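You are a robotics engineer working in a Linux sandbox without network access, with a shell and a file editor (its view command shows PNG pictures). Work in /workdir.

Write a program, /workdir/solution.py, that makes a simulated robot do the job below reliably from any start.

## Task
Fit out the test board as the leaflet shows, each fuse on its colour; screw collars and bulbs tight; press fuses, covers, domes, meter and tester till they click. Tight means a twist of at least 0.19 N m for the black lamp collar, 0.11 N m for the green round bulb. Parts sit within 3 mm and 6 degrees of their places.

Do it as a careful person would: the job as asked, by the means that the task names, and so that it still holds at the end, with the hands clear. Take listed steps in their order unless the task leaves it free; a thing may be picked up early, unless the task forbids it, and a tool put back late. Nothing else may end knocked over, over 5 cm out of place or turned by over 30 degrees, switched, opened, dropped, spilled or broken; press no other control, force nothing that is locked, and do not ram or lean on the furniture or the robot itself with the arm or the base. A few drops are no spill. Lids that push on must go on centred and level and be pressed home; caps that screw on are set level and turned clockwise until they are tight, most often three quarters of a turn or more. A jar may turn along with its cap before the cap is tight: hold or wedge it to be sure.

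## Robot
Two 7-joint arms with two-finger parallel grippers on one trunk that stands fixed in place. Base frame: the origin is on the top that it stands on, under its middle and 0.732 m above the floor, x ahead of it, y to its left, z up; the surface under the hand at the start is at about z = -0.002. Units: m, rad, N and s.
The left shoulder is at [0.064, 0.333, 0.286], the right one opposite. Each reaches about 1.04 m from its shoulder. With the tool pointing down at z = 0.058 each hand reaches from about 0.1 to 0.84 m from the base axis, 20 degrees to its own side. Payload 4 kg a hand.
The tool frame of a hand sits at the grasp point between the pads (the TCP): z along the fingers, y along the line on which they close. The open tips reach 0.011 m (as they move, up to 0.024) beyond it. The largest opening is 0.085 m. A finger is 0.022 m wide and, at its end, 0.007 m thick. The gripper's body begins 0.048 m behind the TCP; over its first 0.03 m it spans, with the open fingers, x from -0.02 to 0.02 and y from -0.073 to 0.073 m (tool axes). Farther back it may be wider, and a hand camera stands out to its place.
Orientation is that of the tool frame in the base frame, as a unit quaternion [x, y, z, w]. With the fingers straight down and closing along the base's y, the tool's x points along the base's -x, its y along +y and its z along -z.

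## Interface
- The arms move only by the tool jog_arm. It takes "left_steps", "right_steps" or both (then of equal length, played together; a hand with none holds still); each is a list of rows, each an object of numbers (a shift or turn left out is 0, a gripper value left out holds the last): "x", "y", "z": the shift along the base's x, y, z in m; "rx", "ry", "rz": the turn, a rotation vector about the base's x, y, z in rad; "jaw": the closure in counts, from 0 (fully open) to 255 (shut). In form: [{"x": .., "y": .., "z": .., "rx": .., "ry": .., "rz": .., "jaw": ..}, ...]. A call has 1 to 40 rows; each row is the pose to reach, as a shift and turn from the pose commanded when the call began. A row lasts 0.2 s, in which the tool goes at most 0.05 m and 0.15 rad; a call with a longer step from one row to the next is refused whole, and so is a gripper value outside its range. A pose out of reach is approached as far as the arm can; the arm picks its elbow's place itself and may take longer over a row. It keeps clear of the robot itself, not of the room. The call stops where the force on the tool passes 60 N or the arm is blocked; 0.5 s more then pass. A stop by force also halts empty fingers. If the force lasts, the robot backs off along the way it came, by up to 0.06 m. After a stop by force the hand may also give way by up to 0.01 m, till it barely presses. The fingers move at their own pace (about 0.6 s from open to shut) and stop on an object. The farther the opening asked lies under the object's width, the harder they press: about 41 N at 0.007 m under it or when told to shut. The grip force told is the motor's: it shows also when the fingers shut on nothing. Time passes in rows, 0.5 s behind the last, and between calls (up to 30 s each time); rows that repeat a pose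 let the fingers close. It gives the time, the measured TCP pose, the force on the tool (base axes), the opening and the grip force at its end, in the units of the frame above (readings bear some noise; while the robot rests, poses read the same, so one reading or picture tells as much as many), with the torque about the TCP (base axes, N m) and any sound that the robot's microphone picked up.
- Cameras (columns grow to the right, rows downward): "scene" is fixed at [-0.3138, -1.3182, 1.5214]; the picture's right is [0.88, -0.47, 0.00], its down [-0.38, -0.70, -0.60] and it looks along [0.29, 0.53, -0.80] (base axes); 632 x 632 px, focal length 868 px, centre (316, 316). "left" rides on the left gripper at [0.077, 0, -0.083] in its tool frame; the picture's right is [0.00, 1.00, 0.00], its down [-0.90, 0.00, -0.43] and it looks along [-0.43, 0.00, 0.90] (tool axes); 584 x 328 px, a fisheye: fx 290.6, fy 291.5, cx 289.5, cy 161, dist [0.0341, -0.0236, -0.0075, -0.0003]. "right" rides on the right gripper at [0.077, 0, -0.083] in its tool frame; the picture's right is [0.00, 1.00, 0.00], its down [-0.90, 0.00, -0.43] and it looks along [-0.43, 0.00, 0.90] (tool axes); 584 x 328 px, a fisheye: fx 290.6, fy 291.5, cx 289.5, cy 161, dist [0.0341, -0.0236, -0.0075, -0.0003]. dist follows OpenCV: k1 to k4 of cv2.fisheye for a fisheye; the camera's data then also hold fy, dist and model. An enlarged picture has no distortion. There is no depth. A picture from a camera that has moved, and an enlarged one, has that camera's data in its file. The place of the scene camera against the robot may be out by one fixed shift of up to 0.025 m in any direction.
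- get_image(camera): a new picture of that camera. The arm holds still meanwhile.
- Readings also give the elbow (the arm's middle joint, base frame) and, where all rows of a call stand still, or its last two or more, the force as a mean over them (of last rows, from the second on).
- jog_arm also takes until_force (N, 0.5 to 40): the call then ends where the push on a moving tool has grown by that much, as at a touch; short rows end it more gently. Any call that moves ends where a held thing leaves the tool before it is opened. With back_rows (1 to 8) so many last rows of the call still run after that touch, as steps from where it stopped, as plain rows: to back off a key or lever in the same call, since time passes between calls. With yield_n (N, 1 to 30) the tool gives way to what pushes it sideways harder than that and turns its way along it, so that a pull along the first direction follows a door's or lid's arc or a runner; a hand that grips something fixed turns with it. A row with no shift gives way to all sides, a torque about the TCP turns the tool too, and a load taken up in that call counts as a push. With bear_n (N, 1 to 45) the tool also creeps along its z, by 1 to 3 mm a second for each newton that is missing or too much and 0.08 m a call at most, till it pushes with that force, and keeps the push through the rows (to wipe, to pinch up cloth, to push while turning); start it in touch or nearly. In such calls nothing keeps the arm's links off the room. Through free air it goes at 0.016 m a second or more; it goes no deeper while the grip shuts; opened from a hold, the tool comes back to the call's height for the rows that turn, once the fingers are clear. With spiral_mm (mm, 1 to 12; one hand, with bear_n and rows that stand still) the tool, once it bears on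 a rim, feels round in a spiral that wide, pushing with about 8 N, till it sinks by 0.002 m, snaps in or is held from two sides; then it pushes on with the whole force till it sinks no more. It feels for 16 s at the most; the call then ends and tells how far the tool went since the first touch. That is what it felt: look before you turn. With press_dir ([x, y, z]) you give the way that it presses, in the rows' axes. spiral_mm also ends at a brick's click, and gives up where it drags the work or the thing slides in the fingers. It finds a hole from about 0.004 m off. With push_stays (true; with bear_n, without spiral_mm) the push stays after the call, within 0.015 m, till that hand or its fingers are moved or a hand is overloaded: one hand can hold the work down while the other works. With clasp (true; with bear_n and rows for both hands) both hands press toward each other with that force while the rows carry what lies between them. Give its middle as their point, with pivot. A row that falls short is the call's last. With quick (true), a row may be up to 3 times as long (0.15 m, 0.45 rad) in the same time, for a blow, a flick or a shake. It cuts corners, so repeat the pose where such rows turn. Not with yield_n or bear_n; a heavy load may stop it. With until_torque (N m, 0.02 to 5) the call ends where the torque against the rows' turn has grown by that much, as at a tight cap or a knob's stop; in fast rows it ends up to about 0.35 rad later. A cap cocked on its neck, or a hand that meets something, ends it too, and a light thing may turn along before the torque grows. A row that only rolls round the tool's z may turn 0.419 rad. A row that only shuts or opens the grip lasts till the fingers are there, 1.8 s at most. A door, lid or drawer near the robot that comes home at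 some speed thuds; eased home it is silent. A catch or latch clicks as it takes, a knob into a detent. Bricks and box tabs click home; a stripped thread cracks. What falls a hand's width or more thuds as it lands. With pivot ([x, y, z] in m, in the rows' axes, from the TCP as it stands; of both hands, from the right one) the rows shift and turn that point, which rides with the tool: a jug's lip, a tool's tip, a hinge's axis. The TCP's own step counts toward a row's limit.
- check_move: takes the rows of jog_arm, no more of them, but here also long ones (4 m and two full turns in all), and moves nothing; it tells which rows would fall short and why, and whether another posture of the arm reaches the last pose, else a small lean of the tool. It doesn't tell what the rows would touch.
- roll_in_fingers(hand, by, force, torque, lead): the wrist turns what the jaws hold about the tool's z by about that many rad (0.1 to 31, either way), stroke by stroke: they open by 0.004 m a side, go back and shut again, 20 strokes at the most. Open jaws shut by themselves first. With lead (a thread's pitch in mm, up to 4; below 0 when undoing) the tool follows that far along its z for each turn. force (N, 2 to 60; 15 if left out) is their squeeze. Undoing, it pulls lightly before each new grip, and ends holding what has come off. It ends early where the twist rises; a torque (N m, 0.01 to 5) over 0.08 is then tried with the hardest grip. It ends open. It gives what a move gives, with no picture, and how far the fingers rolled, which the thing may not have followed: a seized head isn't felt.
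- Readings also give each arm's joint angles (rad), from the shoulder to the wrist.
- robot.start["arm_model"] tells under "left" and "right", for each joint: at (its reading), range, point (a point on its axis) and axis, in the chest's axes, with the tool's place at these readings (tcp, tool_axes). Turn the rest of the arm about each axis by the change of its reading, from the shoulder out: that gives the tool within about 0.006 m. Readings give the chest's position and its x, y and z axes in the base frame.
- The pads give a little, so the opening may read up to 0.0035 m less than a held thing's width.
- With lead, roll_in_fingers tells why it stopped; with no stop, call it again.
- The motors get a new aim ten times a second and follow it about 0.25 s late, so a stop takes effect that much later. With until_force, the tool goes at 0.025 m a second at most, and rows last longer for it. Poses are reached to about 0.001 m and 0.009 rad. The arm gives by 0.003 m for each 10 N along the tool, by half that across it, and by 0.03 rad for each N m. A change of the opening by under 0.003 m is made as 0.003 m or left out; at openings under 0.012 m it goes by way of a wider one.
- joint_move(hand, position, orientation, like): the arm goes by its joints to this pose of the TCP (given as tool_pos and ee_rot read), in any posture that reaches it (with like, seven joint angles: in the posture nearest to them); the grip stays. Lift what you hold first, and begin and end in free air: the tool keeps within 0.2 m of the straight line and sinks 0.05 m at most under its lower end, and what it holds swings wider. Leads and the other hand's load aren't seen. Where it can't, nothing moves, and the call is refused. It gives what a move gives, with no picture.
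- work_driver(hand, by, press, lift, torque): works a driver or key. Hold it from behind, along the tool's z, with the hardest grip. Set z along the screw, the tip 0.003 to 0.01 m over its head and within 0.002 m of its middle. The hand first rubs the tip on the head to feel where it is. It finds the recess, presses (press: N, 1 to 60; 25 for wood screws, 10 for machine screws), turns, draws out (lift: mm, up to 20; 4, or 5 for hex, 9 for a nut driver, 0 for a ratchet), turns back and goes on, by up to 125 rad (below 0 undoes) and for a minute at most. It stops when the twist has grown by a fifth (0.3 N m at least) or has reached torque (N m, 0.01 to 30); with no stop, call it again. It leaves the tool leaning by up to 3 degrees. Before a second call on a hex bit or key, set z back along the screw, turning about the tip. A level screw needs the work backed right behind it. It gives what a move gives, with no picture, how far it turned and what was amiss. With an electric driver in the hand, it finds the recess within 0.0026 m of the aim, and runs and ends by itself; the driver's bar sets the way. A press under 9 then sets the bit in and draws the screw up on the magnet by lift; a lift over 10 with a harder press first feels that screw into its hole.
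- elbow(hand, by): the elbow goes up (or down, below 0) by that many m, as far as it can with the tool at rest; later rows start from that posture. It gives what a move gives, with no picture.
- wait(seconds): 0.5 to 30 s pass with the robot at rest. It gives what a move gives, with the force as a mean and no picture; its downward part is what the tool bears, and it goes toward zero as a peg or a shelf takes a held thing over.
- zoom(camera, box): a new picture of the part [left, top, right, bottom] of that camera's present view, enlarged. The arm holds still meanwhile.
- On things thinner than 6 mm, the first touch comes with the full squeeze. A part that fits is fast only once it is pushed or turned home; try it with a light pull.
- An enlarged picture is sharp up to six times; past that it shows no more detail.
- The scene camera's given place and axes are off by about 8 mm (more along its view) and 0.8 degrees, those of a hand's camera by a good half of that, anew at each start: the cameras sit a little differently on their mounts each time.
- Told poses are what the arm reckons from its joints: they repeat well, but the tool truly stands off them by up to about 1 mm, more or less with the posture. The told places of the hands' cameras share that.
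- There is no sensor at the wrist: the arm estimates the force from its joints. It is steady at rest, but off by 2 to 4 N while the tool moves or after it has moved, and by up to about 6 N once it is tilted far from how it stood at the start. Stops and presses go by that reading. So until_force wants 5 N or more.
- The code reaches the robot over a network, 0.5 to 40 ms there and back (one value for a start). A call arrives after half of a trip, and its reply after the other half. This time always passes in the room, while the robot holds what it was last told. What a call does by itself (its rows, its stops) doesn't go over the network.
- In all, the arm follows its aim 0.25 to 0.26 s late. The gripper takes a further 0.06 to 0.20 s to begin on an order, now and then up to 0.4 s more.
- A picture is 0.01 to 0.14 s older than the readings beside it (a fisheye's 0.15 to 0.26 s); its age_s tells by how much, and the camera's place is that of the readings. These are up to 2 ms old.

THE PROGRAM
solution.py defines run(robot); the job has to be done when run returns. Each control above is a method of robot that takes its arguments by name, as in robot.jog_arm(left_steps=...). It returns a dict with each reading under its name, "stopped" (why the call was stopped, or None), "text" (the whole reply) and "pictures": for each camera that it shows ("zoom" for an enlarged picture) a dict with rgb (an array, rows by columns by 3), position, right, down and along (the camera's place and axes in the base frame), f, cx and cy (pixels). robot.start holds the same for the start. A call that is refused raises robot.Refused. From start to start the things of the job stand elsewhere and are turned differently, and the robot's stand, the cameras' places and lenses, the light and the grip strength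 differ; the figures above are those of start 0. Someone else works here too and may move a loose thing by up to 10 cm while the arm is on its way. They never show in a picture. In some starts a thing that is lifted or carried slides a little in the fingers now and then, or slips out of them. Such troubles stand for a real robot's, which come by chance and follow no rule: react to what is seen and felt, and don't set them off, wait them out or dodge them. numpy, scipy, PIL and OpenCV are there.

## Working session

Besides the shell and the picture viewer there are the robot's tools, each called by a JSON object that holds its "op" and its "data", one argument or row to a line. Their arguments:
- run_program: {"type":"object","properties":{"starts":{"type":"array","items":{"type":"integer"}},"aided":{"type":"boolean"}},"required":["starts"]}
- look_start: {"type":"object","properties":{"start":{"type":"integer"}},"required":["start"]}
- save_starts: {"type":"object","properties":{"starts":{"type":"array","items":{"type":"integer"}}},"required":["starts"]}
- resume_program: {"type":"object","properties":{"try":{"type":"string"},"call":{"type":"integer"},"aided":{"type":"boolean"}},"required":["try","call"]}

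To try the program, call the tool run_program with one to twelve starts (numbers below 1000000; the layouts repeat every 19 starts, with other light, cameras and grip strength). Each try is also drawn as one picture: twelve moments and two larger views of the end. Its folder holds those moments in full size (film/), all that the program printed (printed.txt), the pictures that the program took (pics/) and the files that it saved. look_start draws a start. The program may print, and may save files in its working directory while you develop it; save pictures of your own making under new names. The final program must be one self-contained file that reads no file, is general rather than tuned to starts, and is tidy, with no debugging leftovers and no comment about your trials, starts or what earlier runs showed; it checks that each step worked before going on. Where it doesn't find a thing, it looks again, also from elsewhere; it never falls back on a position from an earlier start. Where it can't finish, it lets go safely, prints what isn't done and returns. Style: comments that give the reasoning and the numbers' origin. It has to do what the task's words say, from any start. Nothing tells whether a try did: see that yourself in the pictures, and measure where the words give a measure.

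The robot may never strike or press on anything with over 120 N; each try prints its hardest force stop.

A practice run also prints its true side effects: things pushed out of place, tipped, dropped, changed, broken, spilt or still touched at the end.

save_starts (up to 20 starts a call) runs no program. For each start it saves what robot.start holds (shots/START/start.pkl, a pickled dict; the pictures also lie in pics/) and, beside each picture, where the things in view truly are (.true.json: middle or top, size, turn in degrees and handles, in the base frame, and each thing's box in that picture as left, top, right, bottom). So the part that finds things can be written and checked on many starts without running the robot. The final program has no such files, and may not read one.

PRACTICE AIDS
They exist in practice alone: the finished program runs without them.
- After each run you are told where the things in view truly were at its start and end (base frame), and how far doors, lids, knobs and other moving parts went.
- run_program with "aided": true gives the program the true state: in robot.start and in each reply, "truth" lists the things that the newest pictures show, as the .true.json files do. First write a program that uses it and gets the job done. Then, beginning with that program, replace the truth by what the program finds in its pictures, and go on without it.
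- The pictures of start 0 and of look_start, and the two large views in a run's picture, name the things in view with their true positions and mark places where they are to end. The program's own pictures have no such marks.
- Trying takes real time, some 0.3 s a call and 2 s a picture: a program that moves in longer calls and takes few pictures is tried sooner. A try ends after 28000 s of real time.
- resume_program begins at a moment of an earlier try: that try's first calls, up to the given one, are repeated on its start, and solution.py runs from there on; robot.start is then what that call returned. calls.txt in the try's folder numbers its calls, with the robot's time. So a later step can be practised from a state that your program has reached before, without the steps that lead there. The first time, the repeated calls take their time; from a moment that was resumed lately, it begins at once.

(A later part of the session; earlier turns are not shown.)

```bash
cd /workdir && cat src/70_finding.py src/20_view.py
```

```text
# ----------------------------------------------------------------------------
# Finding the loose parts
# ----------------------------------------------------------------------------

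SLIDES = np.array([(x, y, 0) for x in range(-24, 25, 2) for y in range(-24, 25, 2) if np.hypot(x, y) < 26]) * MM
RECOGNISED = 0.6  # the right shape reaches a likeness of 0.7 or more, a wrong one seldom 0.5
FEW = 3  # with no more kinds missing than this, the slow search for fallen parts is worth its time


def likeness(view, shape, pose, support):
    """How well a fitted shape matches a picture, in edges and colour, from 0 to 1."""
    return support * (0.4 + 0.6 * view.colour_match(shape, pose)[0])


def share_in_sight(view, body):
    return view.sees(carry(body.pose, body.shape.spot[::7])).mean()


def settle(views, part, reach):
    """Fit a loose part to pictures and return its likeness. Unless it is askew, it only slides and turns."""
    doubt = (0.006, 0.006, 0.008, 0.15, 0.15, 0.2) if part.askew else (0.006, 0.006, 0.0003, 0.003, 0.003, 0.2)
    for width in (reach, 2 * MM):
        part.pose, support = fit(part.shape, views, part.pose, doubt, width, inverse(part.pose) @ frame(part.middle))
    return likeness(views[-1], part.shape, part.pose, support)


def attitudes(kind, effort):
    """Ways that a part may lie: as it was laid out (0), fallen over (1), or leaning on something (2)."""
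    if effort < 2:
        lies = kind.rests[1:] if effort else kind.rests[:1]
    else:
        lies = [laid(kind.shape, turn(y=tilt) @ turn(z=side)) for tilt in np.arange(10, 180, 23) * DEG
                for side in np.arange(0, 2 * np.pi / kind.turns, 25 * DEG / np.sin(tilt))]
    return [turn(z=yaw) @ pose for pose in lies
            for yaw in np.arange(0, 360 / (kind.turns if abs(pose[2, 2]) > 0.999 else 1), 15) * DEG]


def identify(world, view, spot, kinds, effort):
    """The part of one of these kinds that a close view shows near a spot, and its likeness."""
    scale, pixel, tints = view.scale_at(spot), view.project(spot), view.tints
    view, clear = view.toward(spot), view.without(*view.blockers)
    down, across = np.gradient(view.blurred(1.3 * MM * scale), 1 / (scale * MM), axis=(0, 1))
    contrast = np.dstack([np.sum(a * b, 2) for a, b in ((across, across), (2 * across, down), (down, down))])
    near = np.hypot(*(np.indices(down.shape[:2])[::-1] - pixel[:, None, None])) < 0.035 * scale
    best, best_likeness = None, 0.0
    for kind in kinds:
        if tints[kind.colour][near].sum() < 150 * (scale * MM) ** 2:  # a quarter of a fuse's band
            continue
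        guesses = []
        for attitude in attitudes(kind, effort):
            # Slide the shape's picture about and keep the place where edges and colours agree best.
            height = Body(kind.shape, attitude).middle[2]
            middle = view.on_plane(pixel, world.bench + height + (BOARD_TOP / 2 * MM if effort == 2 else 0))
            pose = frame(middle - height * UP) @ attitude
            _, pixels, normals = clear.edge_samples(kind.shape, pose, 150)
            if len(pixels) > 8:
                offsets = view.project(middle + SLIDES) - pixel
                slope = np.einsum("esk,ek->es", sample(contrast, pixels[:, None] + offsets),
                                  normals[:, [0, 0, 1]] * normals[:, [0, 1, 1]])
                match = np.mean(slope / (slope + 0.05 ** 2), 0) * (0.2 + clear.colour_match(kind.shape, pose, offsets))
                guesses.append((match.max(), frame(SLIDES[match.argmax()]) @ pose))
        for _, pose in sorted(guesses, key=lambda guess: -guess[0])[:4 * (1 + effort)]:
            part = Part(kind, pose, askew=effort == 2)
            found = settle([view], part, 5 * MM)
            if found > best_likeness and share_in_sight(view, part) > 0.7:
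                best, best_likeness = part, found
    return best, best_likeness


def oddness(world, view):
    """Which cells of the bench a view shows, and which of these differ from the wood round them."""
    seen = view.sees(world.cells.reshape(-1, 3)).reshape(world.cells.shape[:2])
    seen = cv2.erode(seen.astype(np.uint8), np.ones((3, 3))) > 0
    # Shade tinges the wood in step with its darkness. With that taken out, bare wood varies by a third of a unit.
    hues = sample(view.hues, view.project(world.cells))
    hues = (hues + hues[..., 2:] * (0.045, -0.07, 0)) / (0.08, 0.06, 1)
    hues = np.where(seen[..., None], hues - np.median(hues[seen], 0), 0) if seen.any() else 0 * hues
    wood = cv2.medianBlur(np.clip(20 * hues + 128, 0, 255).astype(np.uint8), 31) / 20 - 6.4
    return seen, seen & (np.linalg.norm(hues - wood, axis=2) > 1)


def recognise(world, arm, spot, efforts):
    """Take a close look at a spot, and note the part that lies there, if any."""
    view = world.view(arm, spot, 0.09).without(*world.low_fixtures())
    best, best_likeness = None, RECOGNISED
    for effort in efforts:
        # Odd attitudes are tried only for what is missing, and have to fit better: they fit more by chance.
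        part, found = identify(world, view, spot, world.lacking() if effort else KINDS, effort)
        trace("  identify", effort, part and part.kind.name, round(found, 2), spot * 1e3)
        if found - 0.04 * effort > best_likeness and world.has_place_for(part):
            best, best_likeness = part, found - 0.04 * effort
        if best_likeness > 0.72:
            break
    if best:
        world.parts.append(best)
        trace("FOUND", best.kind.name, best.middle * 1e3, round(angle_between(best.pose[:3, 2], UP) / DEG), best.askew)
    return best


def observe(world, arm, target, radius):
    """Bring the list of loose parts up to date round a point. Returns the view and the cells that it shows."""
    view = world.view(arm, target, radius)
    for part in world.loose():
        open_view = view.without(part)
        if share_in_sight(open_view, part) > 0.7 and settle([open_view], copy.copy(part), 5 * MM) < 0.35:
            trace("GONE", part.kind.name, part.middle * 1e3)
            world.parts.remove(part)
            view = open_view
    tried = np.zeros(world.cells.shape[:2], bool)
    while True:
        seen, odd = oddness(world, view)
        # Smoothing over 12 mm leaves little of the gaps between the planks, and a peak on each thing.
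        lumps = cv2.GaussianBlur(np.float32(odd), (0, 0), 12 * MM / CELL) * ~tried
        if lumps.max() < 0.45:
            break
        cell = world.cells.reshape(-1, 3)[lumps.argmax()]
        spot = view.on_plane(view.project(cell), world.bench + 18 * MM)
        part = recognise(world, arm, spot, (0, 1, 2) if len(world.lacking()) <= FEW else (0,))
        tried |= np.linalg.norm(world.cells - cell, axis=2) < (0.02 if part else 0.04)
        view.blockers += [part] if part else []
    return view, seen


def comb(world, arm, view):
    """Look for missing parts on the board and the rack, where their colour shows most. Returns the cells seen."""
    cells, low = world.cells + 0.03 * UP, world.low_fixtures()
    over = world.covered(low) & view.without(*low).sees(cells.reshape(-1, 3)).reshape(cells.shape[:2])
    for kind in world.lacking():
        tinted = sample(np.float32(view.tints[kind.colour]), view.project(cells)) * over
        lumps = cv2.GaussianBlur(tinted, (0, 0), 10 * MM / CELL)
        while lumps.max() > 0.2 and kind in world.lacking():
            spot = cells.reshape(-1, 3)[lumps.argmax()]
            lumps[np.linalg.norm(cells - spot, axis=2) < 0.035] = 0
            recognise(world, arm, spot, (2,))
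    return over


def hunt(world, kinds, looks):
    """Look the bench over, each time from elsewhere, till no part of these kinds is missing."""
    promise = np.ones(world.cells.shape[:2], np.float32)  # how likely a look at each cell is to find something
    if world.last_seen is not None:
        promise += 20 * np.exp(-np.sum((world.cells - world.last_seen)[..., :2] ** 2, 2) / 0.12 ** 2)
    for look in range(looks):
        if not set(kinds) & set(world.lacking()):
            return
        worth = promise * np.where(world.covered(world.fixtures + world.parts), 0.15, 1)
        target = world.cells.reshape(-1, 3)[np.argmax(worth * cv2.GaussianBlur(
            worth, (0, 0), 0.12 / CELL, borderType=cv2.BORDER_CONSTANT))]
        promise[np.linalg.norm(world.cells - target, axis=2) < 0.1] *= 0.5
        trace("hunt", look, carry(inverse(world.board.pose), target) * 1e3, [kind.name for kind in world.lacking()])
        with suppress(Setback):
            arm = look_at(world, target, OVERVIEW, next(world.swivels))
            view, seen = observe(world, arm, target, 0.45)
            if len(world.lacking()) <= FEW and np.linalg.norm(target - world.board.middle) < 0.3:
                seen |= comb(world, arm, view)
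            promise[seen] *= 0.1

# ----------------------------------------------------------------------------
# Pictures, and fitting a shape to them
# ----------------------------------------------------------------------------

def sample(image, pixels):
    """Image values at sub-pixel places (rows x columns x 2)."""
    return cv2.remap(image, pixels.astype(np.float32), None, cv2.INTER_LINEAR, borderMode=cv2.BORDER_REPLICATE)


class View:
    """An enlarged (pinhole) picture, its camera's pose, and the bodies that may block its sight."""

    def __init__(self, picture, mount_error=np.eye(4), blockers=()):
        self.rgb, self.blockers = picture["rgb"], list(blockers)
        axes = Rotation.from_matrix(np.c_[picture["right"], picture["down"], picture["along"]]).as_matrix()
        self.told = frame(picture["position"], axes)
        self.pose = self.told @ mount_error
        self.f = picture["f"]
        self.centre = np.array([picture["cx"], picture["cy"]]) - 0.5  # told from the pixel's corner
        # On a logarithmic scale an edge is as strong in shade as in light; 25 counts damp the grain.
        self.log, self.blurs = np.log(self.rgb.astype(np.float32) + 25), {}

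    def hues(self):
        """Per pixel: red over green, blue over green, and lightness, all on a logarithmic scale."""
        red, green, blue = np.moveaxis(np.log(cv2.blur(self.rgb, (3, 3)) + np.float32(8)), 2, 0)
        return np.dstack([red - green, blue - green, (red + green + blue) / 3])

    def tints(self):
        """Which pixels have each of the parts' colours. The limits lie between the colours' measured ranges."""
        warm, cold, light = np.moveaxis(self.hues, 2, 0)
        red, dark = warm + 0.4 * cold > 0.6, light < np.percentile(light, 75) - 0.6
        vivid = {"red": red, "orange": (warm > 0.28) & (warm - 0.4 * cold > 0.52) & (cold < -0.25) & ~red,
                 "yellow": (warm < 0.4) & (cold < -0.62), "green": (warm < -0.3) & (cold < 0), "blue": cold > 0.22}
        plain = ~np.any(list(vivid.values()), 0)
        wood = np.percentile(cold[~dark], 30)  # porcelain is less yellow than the wood round it
        return vivid | {"dark": plain & dark, "white": plain & ~dark & (cold > wood + 0.04)}

    def blurred(self, pixels):
        step = round(4 * np.log(pixels))
        if step not in self.blurs:
            self.blurs[step] = cv2.GaussianBlur(self.log, (0, 0), np.exp(step / 4))
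        return self.blurs[step]

    def without(self, *bodies):
        """The same view for looking at bodies that are among its blockers."""
        view = copy.copy(self)
        view.blockers = [b for b in self.blockers if b not in bodies]
        return view

    def toward(self, spot):
        """The same view with only the blockers that matter within 70 mm of a spot, which makes it quicker."""
        points = spot + lathe([(r, z) for r in (15, 35, 55, 70) for z in (-10, 15)], sides=16) * MM
        return self.without(*[body for body in self.blockers if not body.hides(points, self.pose[:3, 3]).any()])

    def project(self, points):
        local = (points - self.pose[:3, 3]) @ self.pose[:3, :3]
        return self.f * local[..., :2] / np.maximum(local[..., 2:], 5 * MM) + self.centre

    def on_plane(self, pixels, z):
        """Where the rays of these pixels meet the level plane at height z."""
        slopes = (np.asarray(pixels, float) - self.centre) / self.f
        rays = np.concatenate([slopes, np.ones_like(slopes[..., :1])], -1) @ self.pose[:3, :3].T
        return self.pose[:3, 3] + rays * (z - self.pose[2, 3]) / np.minimum(rays[..., 2:], -0.01)

    def scale_at(self, point):
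        """Pixels per metre at a point."""
        return self.f / max((point - self.pose[:3, 3]) @ self.pose[:3, 2], 0.03)

    def frames(self, points):
        pixels = self.project(points)
        return np.all((pixels > 3) & (pixels < len(self.rgb) - 4), -1)

    def sees(self, points, *more_blockers):
        seen = self.frames(points)
        for body in [*more_blockers, *self.blockers]:
            seen[seen] = ~body.hides(points[seen], self.pose[:3, 3])
        return seen

    def edge_samples(self, shape, pose, most=2000):
        """The shape's edge samples in sight: their indices, pixels and normals in the picture."""
        eye = carry(inverse(pose), self.pose[:3, 3])
        i = shape.edges_facing(eye)
        i = i[self.frames(carry(pose, shape.edge[i]))]
        # An edge seen nearly end on has no direction in the picture.
        i = i[np.abs(np.sum(shape.tangent[i] * unit(eye - shape.edge[i]), 1)) < 0.94]
        i = i[::1 + len(i) // most]
        i = i[self.sees(carry(pose, shape.edge[i]), Body(shape, pose))]
        pixels = self.project(carry(pose, shape.edge[i]))
        along = unit(self.project(carry(pose, shape.edge[i] + 0.1 * MM * shape.tangent[i])) - pixels)
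        return i, pixels, along[:, ::-1] * (1, -1)

    def colour_match(self, shape, pose, offsets=np.zeros((1, 2))):
        """The share of the shape's faces in sight that show their colour, with the shape moved by these pixels."""
        i = shape.spots_facing(carry(inverse(pose), self.pose[:3, 3]))
        i = i[shape.colours[i] != "any"]
        i = i[::1 + len(i) // 150]
        i = i[self.sees(carry(pose, shape.spot[i]), Body(shape, pose))]
        pixels = self.project(carry(pose, shape.spot[i]))[:, None] + offsets
        columns, rows = np.clip(pixels.round().astype(int), 0, len(self.rgb) - 1).transpose(2, 0, 1)
        hits = np.zeros(len(offsets))
        for colour in set(shape.colours[i]):
            hits += self.tints[colour][rows, columns][shape.colours[i] == colour].sum(0)
        return hits / max(len(i), 1)

    def edge_peaks(self, pixels, normals, reach):
        """Along each normal, the four strongest changes of colour: offsets (px) and strengths (0 to 1)."""
        stride = max(reach / 14, 0.7)
        offsets = np.arange(-16, 17) * stride
        smooth = self.blurred(max(0.6 * stride, 0.7))
        line = pixels[:, None] + offsets[:, None] * normals[:, None]
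        aside = 2 * stride * (normals[:, ::-1] * (1, -1))[:, None]
        profile = sum(sample(smooth, line + k * aside) for k in (-1, 0, 1)) / 3
        change = np.linalg.norm(profile[:, 2:] - profile[:, :-2], axis=2)
        before, here, after = change[:, :-2], change[:, 1:-1], change[:, 2:]
        peak = np.where((here > before) & (here >= after), here, 0)
        place = offsets[2:-2] + stride * np.clip((after - before) / (4 * here - 2 * (before + after) + 1e-9), -1, 1)
        best = np.argsort(-peak, 1)[:, :4]
        peak, place = np.take_along_axis(peak, best, 1), np.take_along_axis(place, best, 1)
        return place, peak ** 4 / (peak ** 4 + 0.1 ** 4)  # wood grain stays under about 0.06


def fit(shape, views, pose, doubt, reach, anchor=np.eye(4), guess=None):
    """Move a shape till its edges lie on the pictures' edges.

    The pose may differ from guess (the starting pose if left out) by about doubt: three shifts and three
    turns in the frame anchor, which rides with the shape. reach (m) is how far off an edge may be at first.
    Returns the pose and the share of the edges in sight that were found.
    """
    guess = (pose if guess is None else guess) @ anchor
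    stiffness = np.diag(1 / np.square(doubt))
    support = 0.0
    for width in np.geomspace(reach, min(reach, 0.6 * MM), 4):
        slopes, places, strengths, grain = [], [], [], []
        pivot = pose @ anchor
        for view in views:
            i, pixels, normals = view.edge_samples(shape, pose)
            if len(i) < 8:
                continue
            local = carry(inverse(anchor), shape.edge[i])
            scale = view.scale_at(carry(pivot, local.mean(0)))
            moved = [view.project(carry(nudged(pivot, 1e-5 * axis), local)) - pixels for axis in np.eye(6)]
            slopes.append(np.sum(np.array(moved) * normals, 2).T / (1e-5 * scale))
            place, strength = view.edge_peaks(pixels, normals, 1.5 * width * scale)
            places.append(place / scale)
            strengths.append(strength)
            grain.append(np.full((len(i), 1), 1 / scale))
        if not slopes:
            return pose, 0.0
        slopes, places, strengths, grain = map(np.vstack, (slopes, places, strengths, grain))
        drift, step = step_between(guess, pivot), np.zeros(6)
        for blur in np.geomspace(0.7 * width, 0.35 * width, 10):
            # Each sample is drawn to the peaks near it; one with no peak nearby counts for little.
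            blur = np.hypot(blur, 0.6 * grain)
            pull = strengths * np.exp(-0.5 * ((places - (slopes @ step)[:, None]) / blur) ** 2)
            total = pull.sum(1) + 1e-9
            weight = total / (total + 0.3) / blur[:, 0] ** 2 / 10  # neighbouring samples err together
            step = np.linalg.solve((slopes.T * weight) @ slopes + stiffness,
                                   (slopes.T * weight) @ ((pull * places).sum(1) / total) - stiffness @ drift)
        pose = nudged(pivot, step) @ inverse(anchor)
        miss = np.abs(places - (slopes @ step)[:, None])
        support = float(np.mean(np.max(strengths * (miss < np.hypot(0.5 * MM, 1.2 * grain)), 1)))
    return pose, support



def search(shape, views, guess, doubt, reach, enough, anchor=np.eye(4), tries=30):
    """Fit from starts scattered by doubt round the guess, till one finds this share of the edges."""
    scatter = np.random.default_rng(0).normal(size=(tries, 6)) * doubt * np.linspace(0, 1.5, tries)[:, None] ** 0.5
    best = guess, 0.0
    for step in scatter:
        found = fit(shape, views, nudged(guess @ anchor, step) @ inverse(anchor), doubt, reach, anchor, guess)
        if found[1] > best[1]:
            best = max(found, fit(shape, views, found[0], doubt, reach, anchor, guess), key=lambda f: f[1])
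        if best[1] > enough:
            break
    return best
```

```bash
cd /workdir && cat src/65_setup.py src/10_shape.py src/00_head.py
```

```text
# ----------------------------------------------------------------------------
# Finding the board, and truing the cameras on it
# ----------------------------------------------------------------------------

def patches(world, view):
    """Middles of the spots that have a fuse's colour and about the 560 square mm of a patch on the board."""
    for colour in FUSES:
        _, _, stats, middles = cv2.connectedComponentsWithStats(view.tints[colour].astype(np.uint8))
        for area, middle in zip(stats[1:, cv2.CC_STAT_AREA], middles[1:]):
            point = view.on_plane(middle, world.bench + PLINTH_TOP * MM)
            if 200 < area / (view.scale_at(point) * MM) ** 2 < 1100:
                yield point


def board_guesses(world, view):
    """Board poses that would put two of its three patches on spots of colour."""
    for (p, q), (a, b) in itertools.product(itertools.combinations(patches(world, view), 2),
                                            itertools.permutations(FUSE_Y, 2)):
        along = (p - q) / ((a - b) * MM)
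        if abs(np.linalg.norm(along) - 1) < 0.1:
            yield (frame((p + q) / 2) @ turn(z=np.arctan2(-along[0], along[1]))
                   @ shift(ROW * MM, -(a + b) / 2 * MM, -PLINTH_TOP * MM))


def find_board(world):
    for ahead, swivel, aside in itertools.product((0.33, 0.15), (0, 1.5), (0, -0.35, 0.35)):
        target = np.array([ahead, aside, 0])
        with suppress(Setback):
            view = world.view(look_at(world, target, OVERVIEW, swivel), target, 0.45)
            for guess in board_guesses(world, view):
                pose, support = search(BOARD, [view], guess, (0.01, 0.01, 0.01, 0.015, 0.015, 0.03), 6 * MM, 0.6, tries=3)
                if support > 0.55:
                    world.board, world.wall.pose = Body(BOARD, pose), pose @ shift(0.39)
                    return world.fixtures.append(world.board)
    raise Setback("the board is nowhere to be seen")


def calibrate(world, arm):
    """Find how a camera truly sits on its hand, and with that where the board truly is.

    Seen from several sides the board must come out level and in one place, and the open fingers must come
    out on the tool. Each misfit is divided by how well it can be measured.
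    """
    board, sightings, pads = world.board, [], []

    def misfits(x):
        pose = nudged(board.pose, x[6:])
        return np.concatenate(
            [step_between(pose, nudged(told, x[:6]) @ seen) / (4e-4, 4e-4, 8e-4, 3e-3, 3e-3, 1e-3)
             for told, seen in sightings]
            + [step_between(tool, nudged(told, x[:6]) @ seen)[:3] / 2e-4 for tool, told, seen in pads]
            + [pose[2, :2] / 1e-3, x[:3] / 5e-3, x[3:6] / 1e-2])

    arm.fingers(FULLY_OPEN)
    for k, swivel in enumerate(np.array([100, 0, -100, -50, 50, 150]) * DEG):
        distance, lean = (0.5, CAMERA_LEAN) if k % 2 else (0.36, 0.0)
        go_look(world, arm, board.middle, distance, lean, swivel)
        view = world.view(arm, board.middle, 0.68 * distance).without(board)
        pose, support = search(BOARD, [view], board.pose, [0.01] * 3 + [0.02] * 3, 8 * MM, 0.7)
        trace("calibrate", arm.hand, round(support, 2))
        if support > 0.55:
            sightings.append((view.told, inverse(view.pose) @ pose))
        if len(sightings) >= 3:
            x = least_squares(misfits, np.zeros(12), x_scale=MM).x
            view.pose, view.blockers = nudged(view.told, x[:6]), []
            pose, support = search(PADS, [view], arm.pose, [0.003] * 6, 3 * MM, 0.75, CAMERA)
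            pads[:] = [(arm.pose, view.told, inverse(view.pose) @ pose)]
            x = least_squares(misfits, x, x_scale=MM).x
            trace("pads", round(support, 2), x * 1e3, np.abs(misfits(x)).max())
            if support > 0.5 and np.abs(misfits(x)).max() < 8:
                arm.mount_error, pose = nudged(np.eye(4), x[:6]), nudged(board.pose, x[6:])
                board.pose, world.bench = frame(pose[:3, 3]) @ turn(z=heading(pose)), pose[2, 3]
                trace("board", pose[:3, 3] * 1e3, heading(pose) / DEG)
                return
    raise Setback(f"the {arm.hand} camera's pictures of the board do not agree")


def find_fixtures(world):
    """Find the rack beside the board, the leaflet behind it and the wall behind that."""
    board = world.board.pose
    sought = {RACK: shift(0.045, -0.265), LEAFLET: shift(0.225, -0.1), WALL: shift(0.435)}
    target = carry(board, (0.2, -0.3, 0))
    for swivel, enough in ((0, 0.55), (1.2, 0.45), (-1.2, 0.35), (2.4, 0.25)):
        view = world.view(look_at(world, target, OVERVIEW, swivel), target, 0.42).without(world.wall)
        for shape, place in list(sought.items()):
            pose, support = search(shape, [view], board @ place, (0.02, 0.02, MM, MM, MM, 0.04), 12 * MM, 0.65)
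            trace("fixture", round(support, 2), step_between(board, pose) * 1e3)
            if support > enough:
                world.fixtures.append(Body(shape, pose))
                view.blockers.append(world.fixtures[-1])
                del sought[shape]
        if not sought:
            world.fixtures.remove(world.wall)
            return world.fixtures.append(Body(OTHER_WORK, board))
    raise Setback("the rack, the leaflet and the wall were not all found, so moving low is not safe")


def read_colours(world):
    """Which fuse belongs in each of the three pairs of clips."""
    spots = [carry(world.board.pose, block(span(-ROW, 12), span(y, 8), [PLINTH_TOP] * 2) * MM) for y in FUSE_Y]
    for swivel in (0, 1.2, -1.2):
        view = world.view(look_at(world, spots[1][0], OVERVIEW, swivel), spots[1][0], 0.12)
        colours = [colour for spot in spots for colour in FUSES
                   if sample(np.float32(view.tints[colour]), view.project(spot[None])).mean() > 0.5]
        if sorted(colours) == sorted(FUSES):
            return colours
    raise Setback("the colours under the fuse clips could not be read")

# ----------------------------------------------------------------------------
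# Shapes: each thing is a few convex solids, given in mm in its own frame
# ----------------------------------------------------------------------------

def block(x, y, z, fillet=0.0):
    """Corner points of a box between the given limits, with rounded edges if asked."""
    corners = np.array(list(itertools.product(*[(a + fillet, b - fillet) for a, b in (x, y, z)])), float)
    if not fillet:
        return corners
    ball = [(np.cos(b) * np.cos(a), np.cos(b) * np.sin(a), np.sin(b))
            for a in np.arange(0, 360, 30) * DEG for b in np.arange(-90, 91, 30) * DEG]
    return (corners[:, None] + fillet * np.array(ball)).reshape(-1, 3)


def span(middle, width):
    return middle - width / 2, middle + width / 2


def lathe(profile, x=0.0, y=0.0, sides=48):
    """Points of a body turned about z from (radius, height) pairs."""
    a = np.arange(sides) * 2 * np.pi / sides
    return np.vstack([np.c_[x + r * np.cos(a), y + r * np.sin(a), np.full(sides, z)] for r, z in profile])


def spread(sizes, spacing):
    """Spread samples evenly over items of these sizes: the item of each, and how far into it it lies."""
    ends = np.cumsum(sizes)
    marks = np.arange(spacing / 2, ends[-1], spacing)
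    item = np.searchsorted(ends, marks)
    return item, 1 - (ends[item] - marks) / sizes[item]


# Directions in which a solid is boxed in to estimate distances from it.
BOUNDS = np.vstack([unit(lathe([(1, 0)], sides=16)), unit(lathe([(1, 1), (1, -1)], sides=8)), UP, -UP])


class Shape:
    """Samples of a thing's edges and coloured faces, and the solids that can hide them."""

    def __init__(self, solids, spacing=1.5):
        """solids: (points, colour) pairs. A flat set of points is a mark or a hole's mouth on a top face."""
        edges, faces, self.colours, self.hulls, self.corners = [], [], [], [], []
        for points, colour in solids:
            flat = np.ptp(points[:, 2]) == 0
            if flat:
                # Sink a mark into its face, so that only its outline stays in sight.
                points = np.vstack([points + (0, 0, 0.1), points - (0, 0, 0.6)])
            hull = ConvexHull(points * MM)
            edges.append(self._edges(hull, spacing * MM))
            faces.append(self._faces(hull, 2 * spacing * MM))
            self.colours += [colour] * len(faces[-1])
            self.hulls.append(np.unique(hull.equations.round(6), axis=0))
            self.corners.append(hull.points[hull.vertices])
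        self.solid = np.concatenate([np.full(len(e), i) for i, e in enumerate(edges)])
        self.edge, self.tangent, self.side_a, self.side_b = np.vstack(edges).transpose(1, 0, 2)
        # Facets that stand for a curved face meet at 30 degrees at most; they show only as an outline.
        self.sharp = np.sum(self.side_a * self.side_b, 1) < np.cos(35 * DEG)
        self.spot, self.facing = np.vstack(faces).transpose(1, 0, 2)
        self.colours = np.array(self.colours)
        outer = ~self._buried(self.spot + 0.05 * MM * self.facing)
        self.spot, self.facing, self.colours = self.spot[outer], self.facing[outer], self.colours[outer]
        self.outline = np.vstack(self.corners)
        self.low, self.high = self.outline.min(0), self.outline.max(0)
        self.radius = np.linalg.norm(self.high - self.low) / 2
        self.extents = np.array([(c @ BOUNDS.T).max(0) for c in self.corners])
        self.middles = np.array([c.mean(0) for c in self.corners])
        self.radii = np.array([np.linalg.norm(c - c.mean(0), axis=1).max() for c in self.corners])

    @staticmethod
    def _edges(hull, spacing):
        normals = hull.equations[:, :3]
        face, corner = np.nonzero(hull.neighbors > np.arange(len(normals))[:, None])
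        a, b = normals[face], normals[hull.neighbors[face, corner]]
        start = hull.points[hull.simplices[face, (corner + 1) % 3]]
        run = hull.points[hull.simplices[face, (corner + 2) % 3]] - start
        i, part = spread(np.linalg.norm(run, axis=1) * (np.sum(a * b, 1) < 1 - 1e-7), spacing)
        return np.stack([start[i] + part[:, None] * run[i], unit(run[i]), a[i], b[i]], 1)

    @staticmethod
    def _faces(hull, spacing):
        a, b, c = hull.points[hull.simplices].transpose(1, 0, 2)
        i, part = spread(np.linalg.norm(np.cross(b - a, c - a), axis=1) / 2, spacing ** 2)
        across = (np.arange(len(i)) * 0.618034 % 1)[:, None]  # golden-ratio steps scatter evenly
        spot = a[i] + np.sqrt(part)[:, None] * (b[i] - a[i] + across * (c[i] - b[i]))
        return np.stack([spot, hull.equations[i, :3]], 1)

    def _buried(self, points):
        return np.any([np.all(points @ h[:, :3].T + h[:, 3] < 0, 1) for h in self.hulls], 0)

    def distance(self, points, limit):
        """How near the points (own frame) come, up to limit. It errs toward too near."""
        near = points[np.all((points > self.low - limit) & (points < self.high + limit), 1)] @ BOUNDS.T
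        return min(limit, (near[:, None] - self.extents).max(2).min()) if len(near) else limit

    def hides(self, points, eye):
        """Which of the points (own frame) are hidden from the eye by this shape."""
        rays = unit(eye - points)
        hidden = np.zeros(len(points), bool)
        to_eye = eye - self.middles
        passes = np.sum(to_eye ** 2, 1) - (rays @ to_eye.T) ** 2 < self.radii ** 2
        for solid in np.flatnonzero(passes.any(0)):
            planes, near = self.hulls[solid], np.flatnonzero(passes[:, solid] & ~hidden)
            # Each solid is shrunk by 0.06 mm so that it does not hide its own skin.
            height = points[near] @ planes[:, :3].T + planes[:, 3] + 0.06 * MM
            rate = rays[near] @ planes[:, :3].T + 1e-12
            enters = np.where(rate < 0, -height / rate, 0).max(1)
            leaves = np.where(rate > 0, -height / rate, np.inf).min(1)
            # What lies within 30 mm of the eye is the camera's own housing.
            hidden[near] = (enters < leaves) & (enters < np.linalg.norm(eye - points[near], axis=1) - 30 * MM)
        return hidden

    def edges_facing(self, eye):
        to_eye = eye - self.edge
        a, b = np.sum(self.side_a * to_eye, 1) > 0, np.sum(self.side_b * to_eye, 1) > 0
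        return np.flatnonzero(np.where(self.sharp, a | b, a != b))

    def spots_facing(self, eye):
        return np.flatnonzero(np.sum(self.facing * unit(eye - self.spot), 1) > 0.3)


class Body:
    """A shape at a pose in the base frame."""

    def __init__(self, shape, pose):
        self.shape, self.pose = shape, pose

    @property
    def middle(self):
        return carry(self.pose, (self.shape.low + self.shape.high) / 2)

    def distance(self, points, limit):
        return self.shape.distance(carry(inverse(self.pose), points), limit)

    def hides(self, points, eye):
        own = inverse(self.pose)
        return self.shape.hides(carry(own, points), carry(own, eye))

"""Fit out the test board as its leaflet shows."""
import copy
import functools
import itertools
from collections import Counter, namedtuple
from contextlib import suppress

import cv2
import numpy as np
from scipy.optimize import least_squares
from scipy.spatial import ConvexHull
from scipy.spatial.transform import Rotation

MM = 0.001
DEG = np.pi / 180
UP = np.array([0.0, 0.0, 1.0])
HANDS = ("left", "right")


# ----------------------------------------------------------------------------
# Poses, as 4 x 4 matrices
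# ----------------------------------------------------------------------------

def unit(v):
    v = np.asarray(v, float)
    return v / np.maximum(np.linalg.norm(v, axis=-1, keepdims=True), 1e-12)


def frame(position=(0, 0, 0), axes=np.eye(3)):
    pose = np.eye(4)
    pose[:3, :3], pose[:3, 3] = axes, position
    return pose


def shift(x=0.0, y=0.0, z=0.0):
    return frame((x, y, z))


def turn(x=0.0, y=0.0, z=0.0):
    """A pure turn, given as a rotation vector."""
    return frame(axes=cv2.Rodrigues(np.array([x, y, z], float))[0])


def inverse(pose):
    return frame(-pose[:3, :3].T @ pose[:3, 3], pose[:3, :3].T)


def carry(pose, points):
    """Points of a frame, expressed in that frame's parent."""
    return np.asarray(points, float) @ pose[:3, :3].T + pose[:3, 3]


def nudged(pose, step):
    """The pose after a shift and a turn (six numbers) in its own axes."""
    return pose @ shift(*step[:3]) @ turn(*step[3:])


def step_between(a, b):
    """The step for which nudged(a, step) is b."""
    rel = inverse(a) @ b
    return np.r_[rel[:3, 3], Rotation.from_matrix(rel[:3, :3]).as_rotvec()]


def heading(pose):
    return np.arctan2(pose[1, 0], pose[0, 0])


def angle_between(a, b):
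    return np.arccos(np.clip(unit(a) @ unit(b), -1, 1))


def apart(a, b):
    """The distance between two poses' origins."""
    return np.linalg.norm(a[:3, 3] - b[:3, 3])


def raised(pose, height):
    return shift(z=height) @ pose


def wrap(angle, period=2 * np.pi):
    return (angle + period / 2) % period - period / 2
```

```bash
cd /workdir && cat exp/why.py off.py exp/spy.py data.py dev.py sub.py lay.py; cat exp/fake1.py | head -60; ls; ls exp
```

```text
import sys; sys.path.insert(0,'/workdir')
from off import *
def name(w,b): return b.kind.name if isinstance(b,Part) else {id(BOARD):'board',id(RACK):'rack',id(LEAFLET):'leaflet',id(WALL):'wall',id(OTHER_WORK):'other'}.get(id(b.shape),'stand')
def why(w,p,pose):
    C=Counter()
    for hold,a in itertools.product(p.kind.holds,w.arms):
        for q in p.kind.alike(pose):
            T=q@hold.pose; slant=3*np.arccos(np.clip(-T[2,2],-1,1))+6*abs(T[2,1])
            if slant>5.5 or T[2,2]>-.3: continue
            j=posture(a.hand,raised(T,HOVER))[0]; k=posture(a.hand,T,j)[0]; h=a.hand[0]
            if j is None or k is None: C[h+' ik']+=1; continue
            if np.abs(j-k)[4:].max()>.8: C[h+' jump']+=1; continue
            for z in (0,1,2,3):
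                U=raised(T,HOVER*z/3)
                if w.cramp(U,hold.width,p)==np.inf:
                    F,R=[carry(U,x) for x in hand_points(round(open_for(hold.width)/MM))]
                    C[h+' z%d '%z+('bench' if F[:,2].min()<w.bench+MM or R[:,2].min()<w.bench+6*MM else '+'.join(name(w,b) for b in w.fixtures+w.parts if b is not p and (b.distance(F,MM)<MM or b.distance(R,6*MM)<6*MM)))]+=1; break
            else: C[h+(' OK' if w.can_come_down(Reach(0,a,hold,q,j),k,p) else ' forearm')]+=1
    return dict(C.most_common(7))
if __name__=='__main__':
  for d in sys.argv[1:]:
    w,steps=world_of(d); seats=[s for s in next(st for st in steps if not all(s.done for s in st)) if not s.done]
    for p in w.loose():
        if p.kind in [s.kind for s in seats]: print(d,p.kind.name,p.middle,'board',carry(inverse(w.board.pose),p.middle)*1e3,'tilt',round(angle_between(p.pose[:3,2],UP)/DEG),p.askew,len(reaches(w,p,p.pose)),why(w,p,p.pose))
"""offline world from a run's snapshot: w,steps=world_of(dir,n)"""
from fake import *
import lib
from replay import unpack
_s=open('/workdir/exp/spy.py').read(); exec(_s[_s.index('def snapshot'):_s.index('_SNAP={}')])
def world_of(d,n=None):
    S=pickle.load(open((d if d[0]=='/' else '/workdir/runs/'+d)+'/snap.pkl','rb')); s=S[max(S) if n is None else min(S) if n==0 else n]
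    return restore(Fake(s['fix'][0][1],[]),s)
class Run:
    """views of a recorded run, with the hand as blocker"""
    def __init__(s,d,upto=9999):
        s.d=d; s.C=[]; f=open(f'/workdir/runs/{d}/calls.pkl','rb')
        try:
            while len(s.C)<=upto:
                c=pickle.load(f)
                if not isinstance(c[2],str): s.C.append(c)
        except EOFError: pass
        s.w,s.steps=world_of(d,0)
    def arm(s,i,h):
        while h+'_tool_pos' not in s.C[i][2]: i-=1
        for a in s.w.arms: a.note(s.C[i][2])
        return s.w.arms[HANDS.index(h)]
    def view(s,i):
        a=s.arm(i,s.C[i][1]['camera'])
        return View(unpack(s.C[i][2])['pictures']['zoom'],a.mount_error,a.bodies()+s.w.other(a).bodies()+s.w.fixtures)


import pickle as _pickle, time as _time, traceback as _tb
_LOG=open('log.txt','w',buffering=1)
np.set_printoptions(precision=2,suppress=True,linewidth=200)
def log(*a): print(*a,file=_LOG)
trace=log
def snapshot(world,steps):
    sh=[BOARD,RACK,LEAFLET,WALL,OTHER_WORK]
    return dict(bench=world.bench,mount=[a.mount_error for a in world.arms],lens=[{k:a.lens[k] for k in('f','cx','cy')} for a in world.arms],fix=[(sh.index(b.shape),b.pose) for b in world.fixtures[1:]],
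      parts=[(KINDS.index(p.kind),p.pose,p.askew,p.fitted) for p in world.parts],done=[[s.done for s in st] for st in steps])
def restore(robot,d):
    world=World(robot); steps=leaflet_steps(FUSES); sh=[BOARD,RACK,LEAFLET,WALL,OTHER_WORK]
    world.fixtures[1:]=[Body(sh[i],p) for i,p in d['fix']]; world.board=world.fixtures[1]; world.bench=d['bench']
    for a,m,l in zip(world.arms,d['mount'],d['lens']): a.mount_error=m; a.lens=dict(a.lens,**l)
    for k,p,a,f in d['parts']: world.parts.append(Part(KINDS[k],p,a)); world.parts[-1].fitted=f
    for st,D in zip(steps,d['done']):
        for s,x in zip(st,D): s.done=x
    return world,steps
_SNAP={}
_STEPS=[]
class Overtime(BaseException): pass
_T0=_time.time()
def checkpoint(world,steps):
    _STEPS[:]=steps=steps or list(_STEPS)
    n=world.arms[0].robot.n; _SNAP[n]=snapshot(world,steps); _pickle.dump(_SNAP,open('snap.pkl','wb')); log('CHECKPOINT',n,'cpu %.0f real %.0f'%(_time.process_time(),_time.time()-_T0))
class Spy:
    def __init__(s,r):
        s.r,s.start,s.Refused=r,r.start,r.Refused; s.f=open('calls.pkl','wb'); s.n=0; s.truth={}
        if 'left' not in s.start['pictures']: s.start=dict(s.start,pictures={h:dict(rgb=np.zeros((328,584,3),np.uint8),f=290.6,cx=289.5,cy=161) for h in HANDS})
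        s.keep('start',{},s.start)
    def keep(s,name,kw,rep):
        if isinstance(rep,dict):
            for t in rep.get('truth',[]) or []: s.truth[(t['name'],tuple(np.round(t['centre'][:2],2)))]=t
            rep=dict(rep); rep['pictures']={c:dict(p,rgb=cv2.imencode('.jpg',p['rgb'],[cv2.IMWRITE_JPEG_QUALITY,97,cv2.IMWRITE_JPEG_SAMPLING_FACTOR,cv2.IMWRITE_JPEG_SAMPLING_FACTOR_444])[1]) for c,p in (rep.get('pictures') or {}).items()}
        _pickle.dump((name,kw,rep),s.f); s.f.flush()
    def __getattr__(s,name):
        def call(**kw):
            if _time.time()-_T0>3600 or s.n>900: raise Overtime
            try: rep=getattr(s.r,name)(**kw)
            except s.Refused as e:
                log('  #',name,'REFUSED',str(e)[:300]); s.keep(name,kw,str(e)); raise
            s.n+=1; s.keep(name,kw,rep)
            h=kw.get('hand') or kw.get('camera') or ('left' if 'left_steps' in kw else 'right')
            o={k:v for k,v in kw.items() if k not in('left_steps','right_steps','hand','camera','position','orientation','like','box')}
            if name=='zoom': log('  #%d zoom'%s.n,h[0]); return rep
            if name=='jog_arm': r=kw[h+'_steps']; o['rows']=len(r); o['dz']=round(r[-1]['z']*1e3,1)
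            extra=[l for l in rep['text'].split('\n') if l.strip() and not l.startswith(('left_','right_','chest','t:','truth','left joints','right joints','stops so far'))]; extra=[l.split('; the commanded')[0].replace('the force on the tool changed by as much as was asked','touch') for l in extra]; o.pop('press_dir',0)
            if h+'_tool_pos' in rep: log('  #%d %.1f'%(s.n,rep['t']),name,h[0],o,np.array(rep[h+'_tool_pos'])*1e3,'F',rep[h+'_ft_force'],'Tz',rep[h+'_ft_torque'][2],'w %.1f'%(rep[h+'_grip_width']*1e3),rep[h+'_grip_force'],' | '.join(extra)[:500])
            else: log('  #%d'%s.n,name,h[0],' | '.join(extra)[:500])
            return rep
        return call
_run=run
def run(robot):
    t=_time.process_time()
    try: _run(Spy(robot))
    except (Exception,Overtime): log(_tb.format_exc()); print('CRASH')
    log('cpu %.0f real %.0f'%(_time.process_time()-t,_time.time()-_T0))
"""offline data: calibrated survey views with true parts"""
from dev import *
from lay import truth
import re
NAMES={'fuse cover':COVER,'tumbler':SWITCH,'dome':DOME,'meter':METER,'tester':TESTER,'holder':HOLDER,'collar':COLLAR,'blue cart':FUSES['blue'],'red cart':FUSES['red'],'yellow cart':FUSES['yellow']}
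def true_part(t,bench):
    k=[k for n,k in NAMES.items() if n in t['name']][0]
    Q=frame(t['centre'])@turn(z=(t['yaw']+90)*DEG)@turn(y=-t['tilt']*DEG)@frame(-(k.shape.low+k.shape.high)/2)
    Q[2,3]+=bench-carry(Q,k.shape.outline)[:,2].min(); return Part(k,Q)
STAND=Body(stand_shape(),np.eye(4))
def mkview(p,m=np.eye(4)):
    o='left' if p['hand']=='right' else 'right'
    v=View(p,m,[Body(hand_shape(85),toolpose(p)),STAND,Body(hand_shape(85),arm_frames(o,np.array(p['qs'][o]))[2])]+links('left',np.array(p['qs']['left']))+links('right',np.array(p['qs']['right']))); v.p=p; return v
STARTS=[96,97,99,100,101,102,104,105,106]
def load(s):
    cal=pickle.load(open('/workdir/exp/cal7.pkl','rb'))[s]
    return cal['board'],[mkview(p,cal[p['hand']]) for p in pickle.load(open(f'/workdir/runs/007_start{s}/shots.pkl','rb'))],[true_part(t,cal['board'][2,3]) for t in truth(s%19)]
if __name__=='__main__':
  out={}
  for s in STARTS:
    d=f'runs/007_start{s}'; S=pickle.load(open(d+'/shots.pkl','rb'))
    l=open(d+'/log.txt').readline(); n=[float(x) for x in re.findall(r'-?\d+\.?\d*',l)][2:]
    P0=shift(*n[:3])@turn(z=n[3]*DEG); out[s]={}
    for h in HANDS:
        V=[mkview(p) for p in S if p['hand']==h and p['tag']=='board']
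        F=[search(BOARD,[v],P0,[.01]*3+[.02]*3,.008,.7) for v in V]; C=[inverse(v.told)@f[0] for v,f in zip(V,F)]; pad=[]; v=V[-1]; T=toolpose(v.p)
        def res(x):
            P=nudged(P0,x[6:12])
            r=[step_between(P,nudged(u.told,x[:6])@c)/np.r_[.0004,.0004,.0008,.003,.003,.001] for u,c in zip(V,C)]
            r+=[step_between(T,nudged(v.told,x[:6])@p)[:3]/.0002 for p in pad]
            return np.concatenate(r+[P[2,:2]/.001,x[:6]/np.r_[[.005]*3,[.01]*3]])
        x0=least_squares(res,np.zeros(12),x_scale=.001).x
        v.pose=nudged(v.told,x0[:6]); v.blockers=[]; Tp,sp=search(PADS,[v],T,[.003]*6,.003,.75,CAMERA); pad.append(inverse(v.pose)@Tp)
        x=least_squares(res,x0,x_scale=.001).x; P=nudged(P0,x[6:])
        print(s,h[0],[round(f[1],2) for f in F],'pad %.2f'%sp,'mount',x[:6]*1e3,'d',(x0-x)[:3]*1e3,'board',P[:3,3]*1e3,'%.2f'%(heading(P)/DEG),'res %.1f'%abs(res(x)).max())
        out[s][h]=nudged(np.eye(4),x[:6]); out[s]['board']=frame(P[:3,3])@turn(z=heading(P))
  pickle.dump(out,open('exp/cal7.pkl','wb'))
import pickle,os,sys,time
os.system('python3 /workdir/build.py')
from lib import *
np.set_printoptions(precision=2,suppress=True,linewidth=220)
def draw(view,items,k=1,im=None,col=(255,0,255)):
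    im=cv2.resize(view.rgb,None,fx=k,fy=k,interpolation=cv2.INTER_CUBIC) if im is None else im
    for shape,pose in items:
        i,p,n=view.edge_samples(shape,pose)
        for u in np.rint((p+.5)*k-.5).astype(int):
            if 0<=u[1]<im.shape[0] and 0<=u[0]<im.shape[1]: im[u[1],u[0]]=col
    return im
def show(ims,n,name='/workdir/view/a.png',k=1):
    ims=list(ims); ims+=[ims[0]*0]*(-len(ims)%n)
    im=np.vstack([np.hstack(ims[i:i+n]) for i in range(0,len(ims),n)])
    if k!=1: im=cv2.resize(im,None,fx=k,fy=k,interpolation=cv2.INTER_AREA)
    cv2.imwrite(name,im[...,::-1])
def toolpose(p): return frame(p['tp'],Rotation.from_quat(p['tq']).as_matrix())
def fitgeo(shape,obs,reach=1.0,ids=None):
    """per solid: how its six limits (x0 x1 y0 y1 z0 z1) should move. obs: (view,pose)"""
    D={}
    for v,pose in obs:
        i,pix,nrm=v.edge_samples(shape,pose,most=99999)
        if len(i)<3: continue
        X=shape.edge[i]; sc=v.scale_at(carry(pose,X.mean(0)))
        J=np.array([np.sum((v.project(carry(pose,X+1e-5*a))-pix)*nrm,1) for a in np.eye(3)]).T/(1e-5*sc)
        pl,st=v.edge_peaks(pix,nrm,1.5*reach*MM*sc); pl=pl/sc/MM
        for s in np.unique(shape.solid[i]):
            m=shape.solid[i]==s; c=shape.corners[s]; u=(X[m]-c.min(0))/np.ptp(c,axis=0)
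            D.setdefault(s,[]).append((np.stack([J[m]*(1-u),J[m]*u],2).reshape(-1,6),pl[m],st[m]))
    for s in sorted(D):
        if ids is not None and s not in ids: continue
        A,pl,st=[np.vstack(x) for x in zip(*D[s])]; d=np.zeros(6)
        for b in np.geomspace(reach,.15,40):
            pull=st*np.exp(-.5*((pl-(A@d)[:,None])/b)**2); t=pull.sum(1)+1e-9; w=t/(t+.3)
            d=np.linalg.solve((A.T*w)@A+.05*np.eye(6),(A.T*w)@((pull*pl).sum(1)/t))
        c=shape.corners[s]/MM; L=np.c_[c.min(0),c.max(0)]+d.reshape(3,2)
        print('%2d mid %7.2f %7.2f size %7.2f %7.2f z %6.2f %6.2f'%(s,*L.mean(1)[:2],*np.diff(L)[:2,0],*L[2]),'d',d,'n',len(A),'sup %.2f'%np.mean(t>.3))
def sub(f,a,b):
    f='/workdir/'+f; s=open(f).read(); assert s.count(a)==1,(f,a,s.count(a)); open(f,'w').write(s.replace(a,b))
def between(f,a,b,new):
    f='/workdir/'+f; s=open(f).read(); i=s.index(a); j=s.index(b,i+1) if b else len(s); open(f,'w').write(s[:i]+new+s[j:])
import json,pickle,numpy as np,cv2
def truth(s):
    th={}
    for c in ['scene','left','right']:
        for t in json.load(open(f'/workdir/shots/{s}/pics/000_{c}.true.json'))['things']:
            th[(t['name'],tuple(t['centre']))]=t
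    return list(th.values())
if __name__=='__main__':
  for s in list(range(19)):
    T=truth(s); P=np.array([t['centre'][:2] for t in T])
    dr=np.hypot(*(P-[.06,-.33]).T); dl=np.hypot(*(P-[.06,.33]).T); dm=np.minimum(dr,dl); dp=np.hypot(*(P-[0,0]).T)
    D=np.hypot(*(P[:,None]-P[None]).transpose(2,0,1))+np.eye(len(P))
    sh=lambda t:t['name'].split()[-1]
    print(s,'z',T[0]['foot_top_z'][0],'near',[(sh(T[i]),round(float(dm[i]),3)) for i in np.where(dm<.17)[0]],'far',[(sh(T[i]),round(float(dm[i]),3)) for i in np.where(dm>.62)[0]],'pole',[(sh(T[i]),P[i].tolist()) for i in np.where(dp<.15)[0]],'minD %.3f'%D.min(),'x %.2f %.2f y %.2f %.2f'%(P[:,0].min(),P[:,0].max(),P[:,1].min(),P[:,1].max()),[(sh(t),t['tilt']) for t in T if t['tilt'] not in (0,9)])
import sys,os; sys.path.insert(0,'/workdir'); os.makedirs('/tmp/w',exist_ok=True); os.system('cd /workdir; python3 build.py exp/spy.py'); os.chdir('/tmp/w')
from fake import *
import solution
B=shift(.336,-.145,-.006)@turn(z=14*DEG)
P=[true_part(t,-.006) for t in truth(4)]+[Part(BULB,shift(.203,-.267,-.006)@turn(z=-2.6)@BULB.rests[0]),Part(BULB,shift(.706,-.465,-.006)@turn(z=2.3)@BULB.rests[0])]
F=Fake(B,P); solution.run(F)
print(*[step_between(B,p.pose)[:3].round(4)*1e3 for p in P])
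brief.py
build.py
data.py
dev.py
exp
fake.py
lay.py
lib.py
mont.py
off.py
pics
pics.py
replay.py
runs
shots
solution.py
src
start0
sub.py
view
ba.py
ba2.py
base.py
cal4.npy
cal7.pkl
calsurvey.py
col.py
col2.py
col3.py
dump.py
fake1.py
fix1.py
fix2.py
geo_board.py
geo_fing.py
geo_parts.py
handgrid.py
he.py
incam4.pkl
manip1.py
manip_lib.py
mosaic.py
mount4.pkl
probe1.py
rel4.pkl
spy.py
survey1.py
t1.py
t10.py
t11.py
t12.py
t13.py
t14.py
t15.py
t2.py
t3.py
t4.py
t5.py
t6.py
t7.py
t8.py
t9.py
why.py
```

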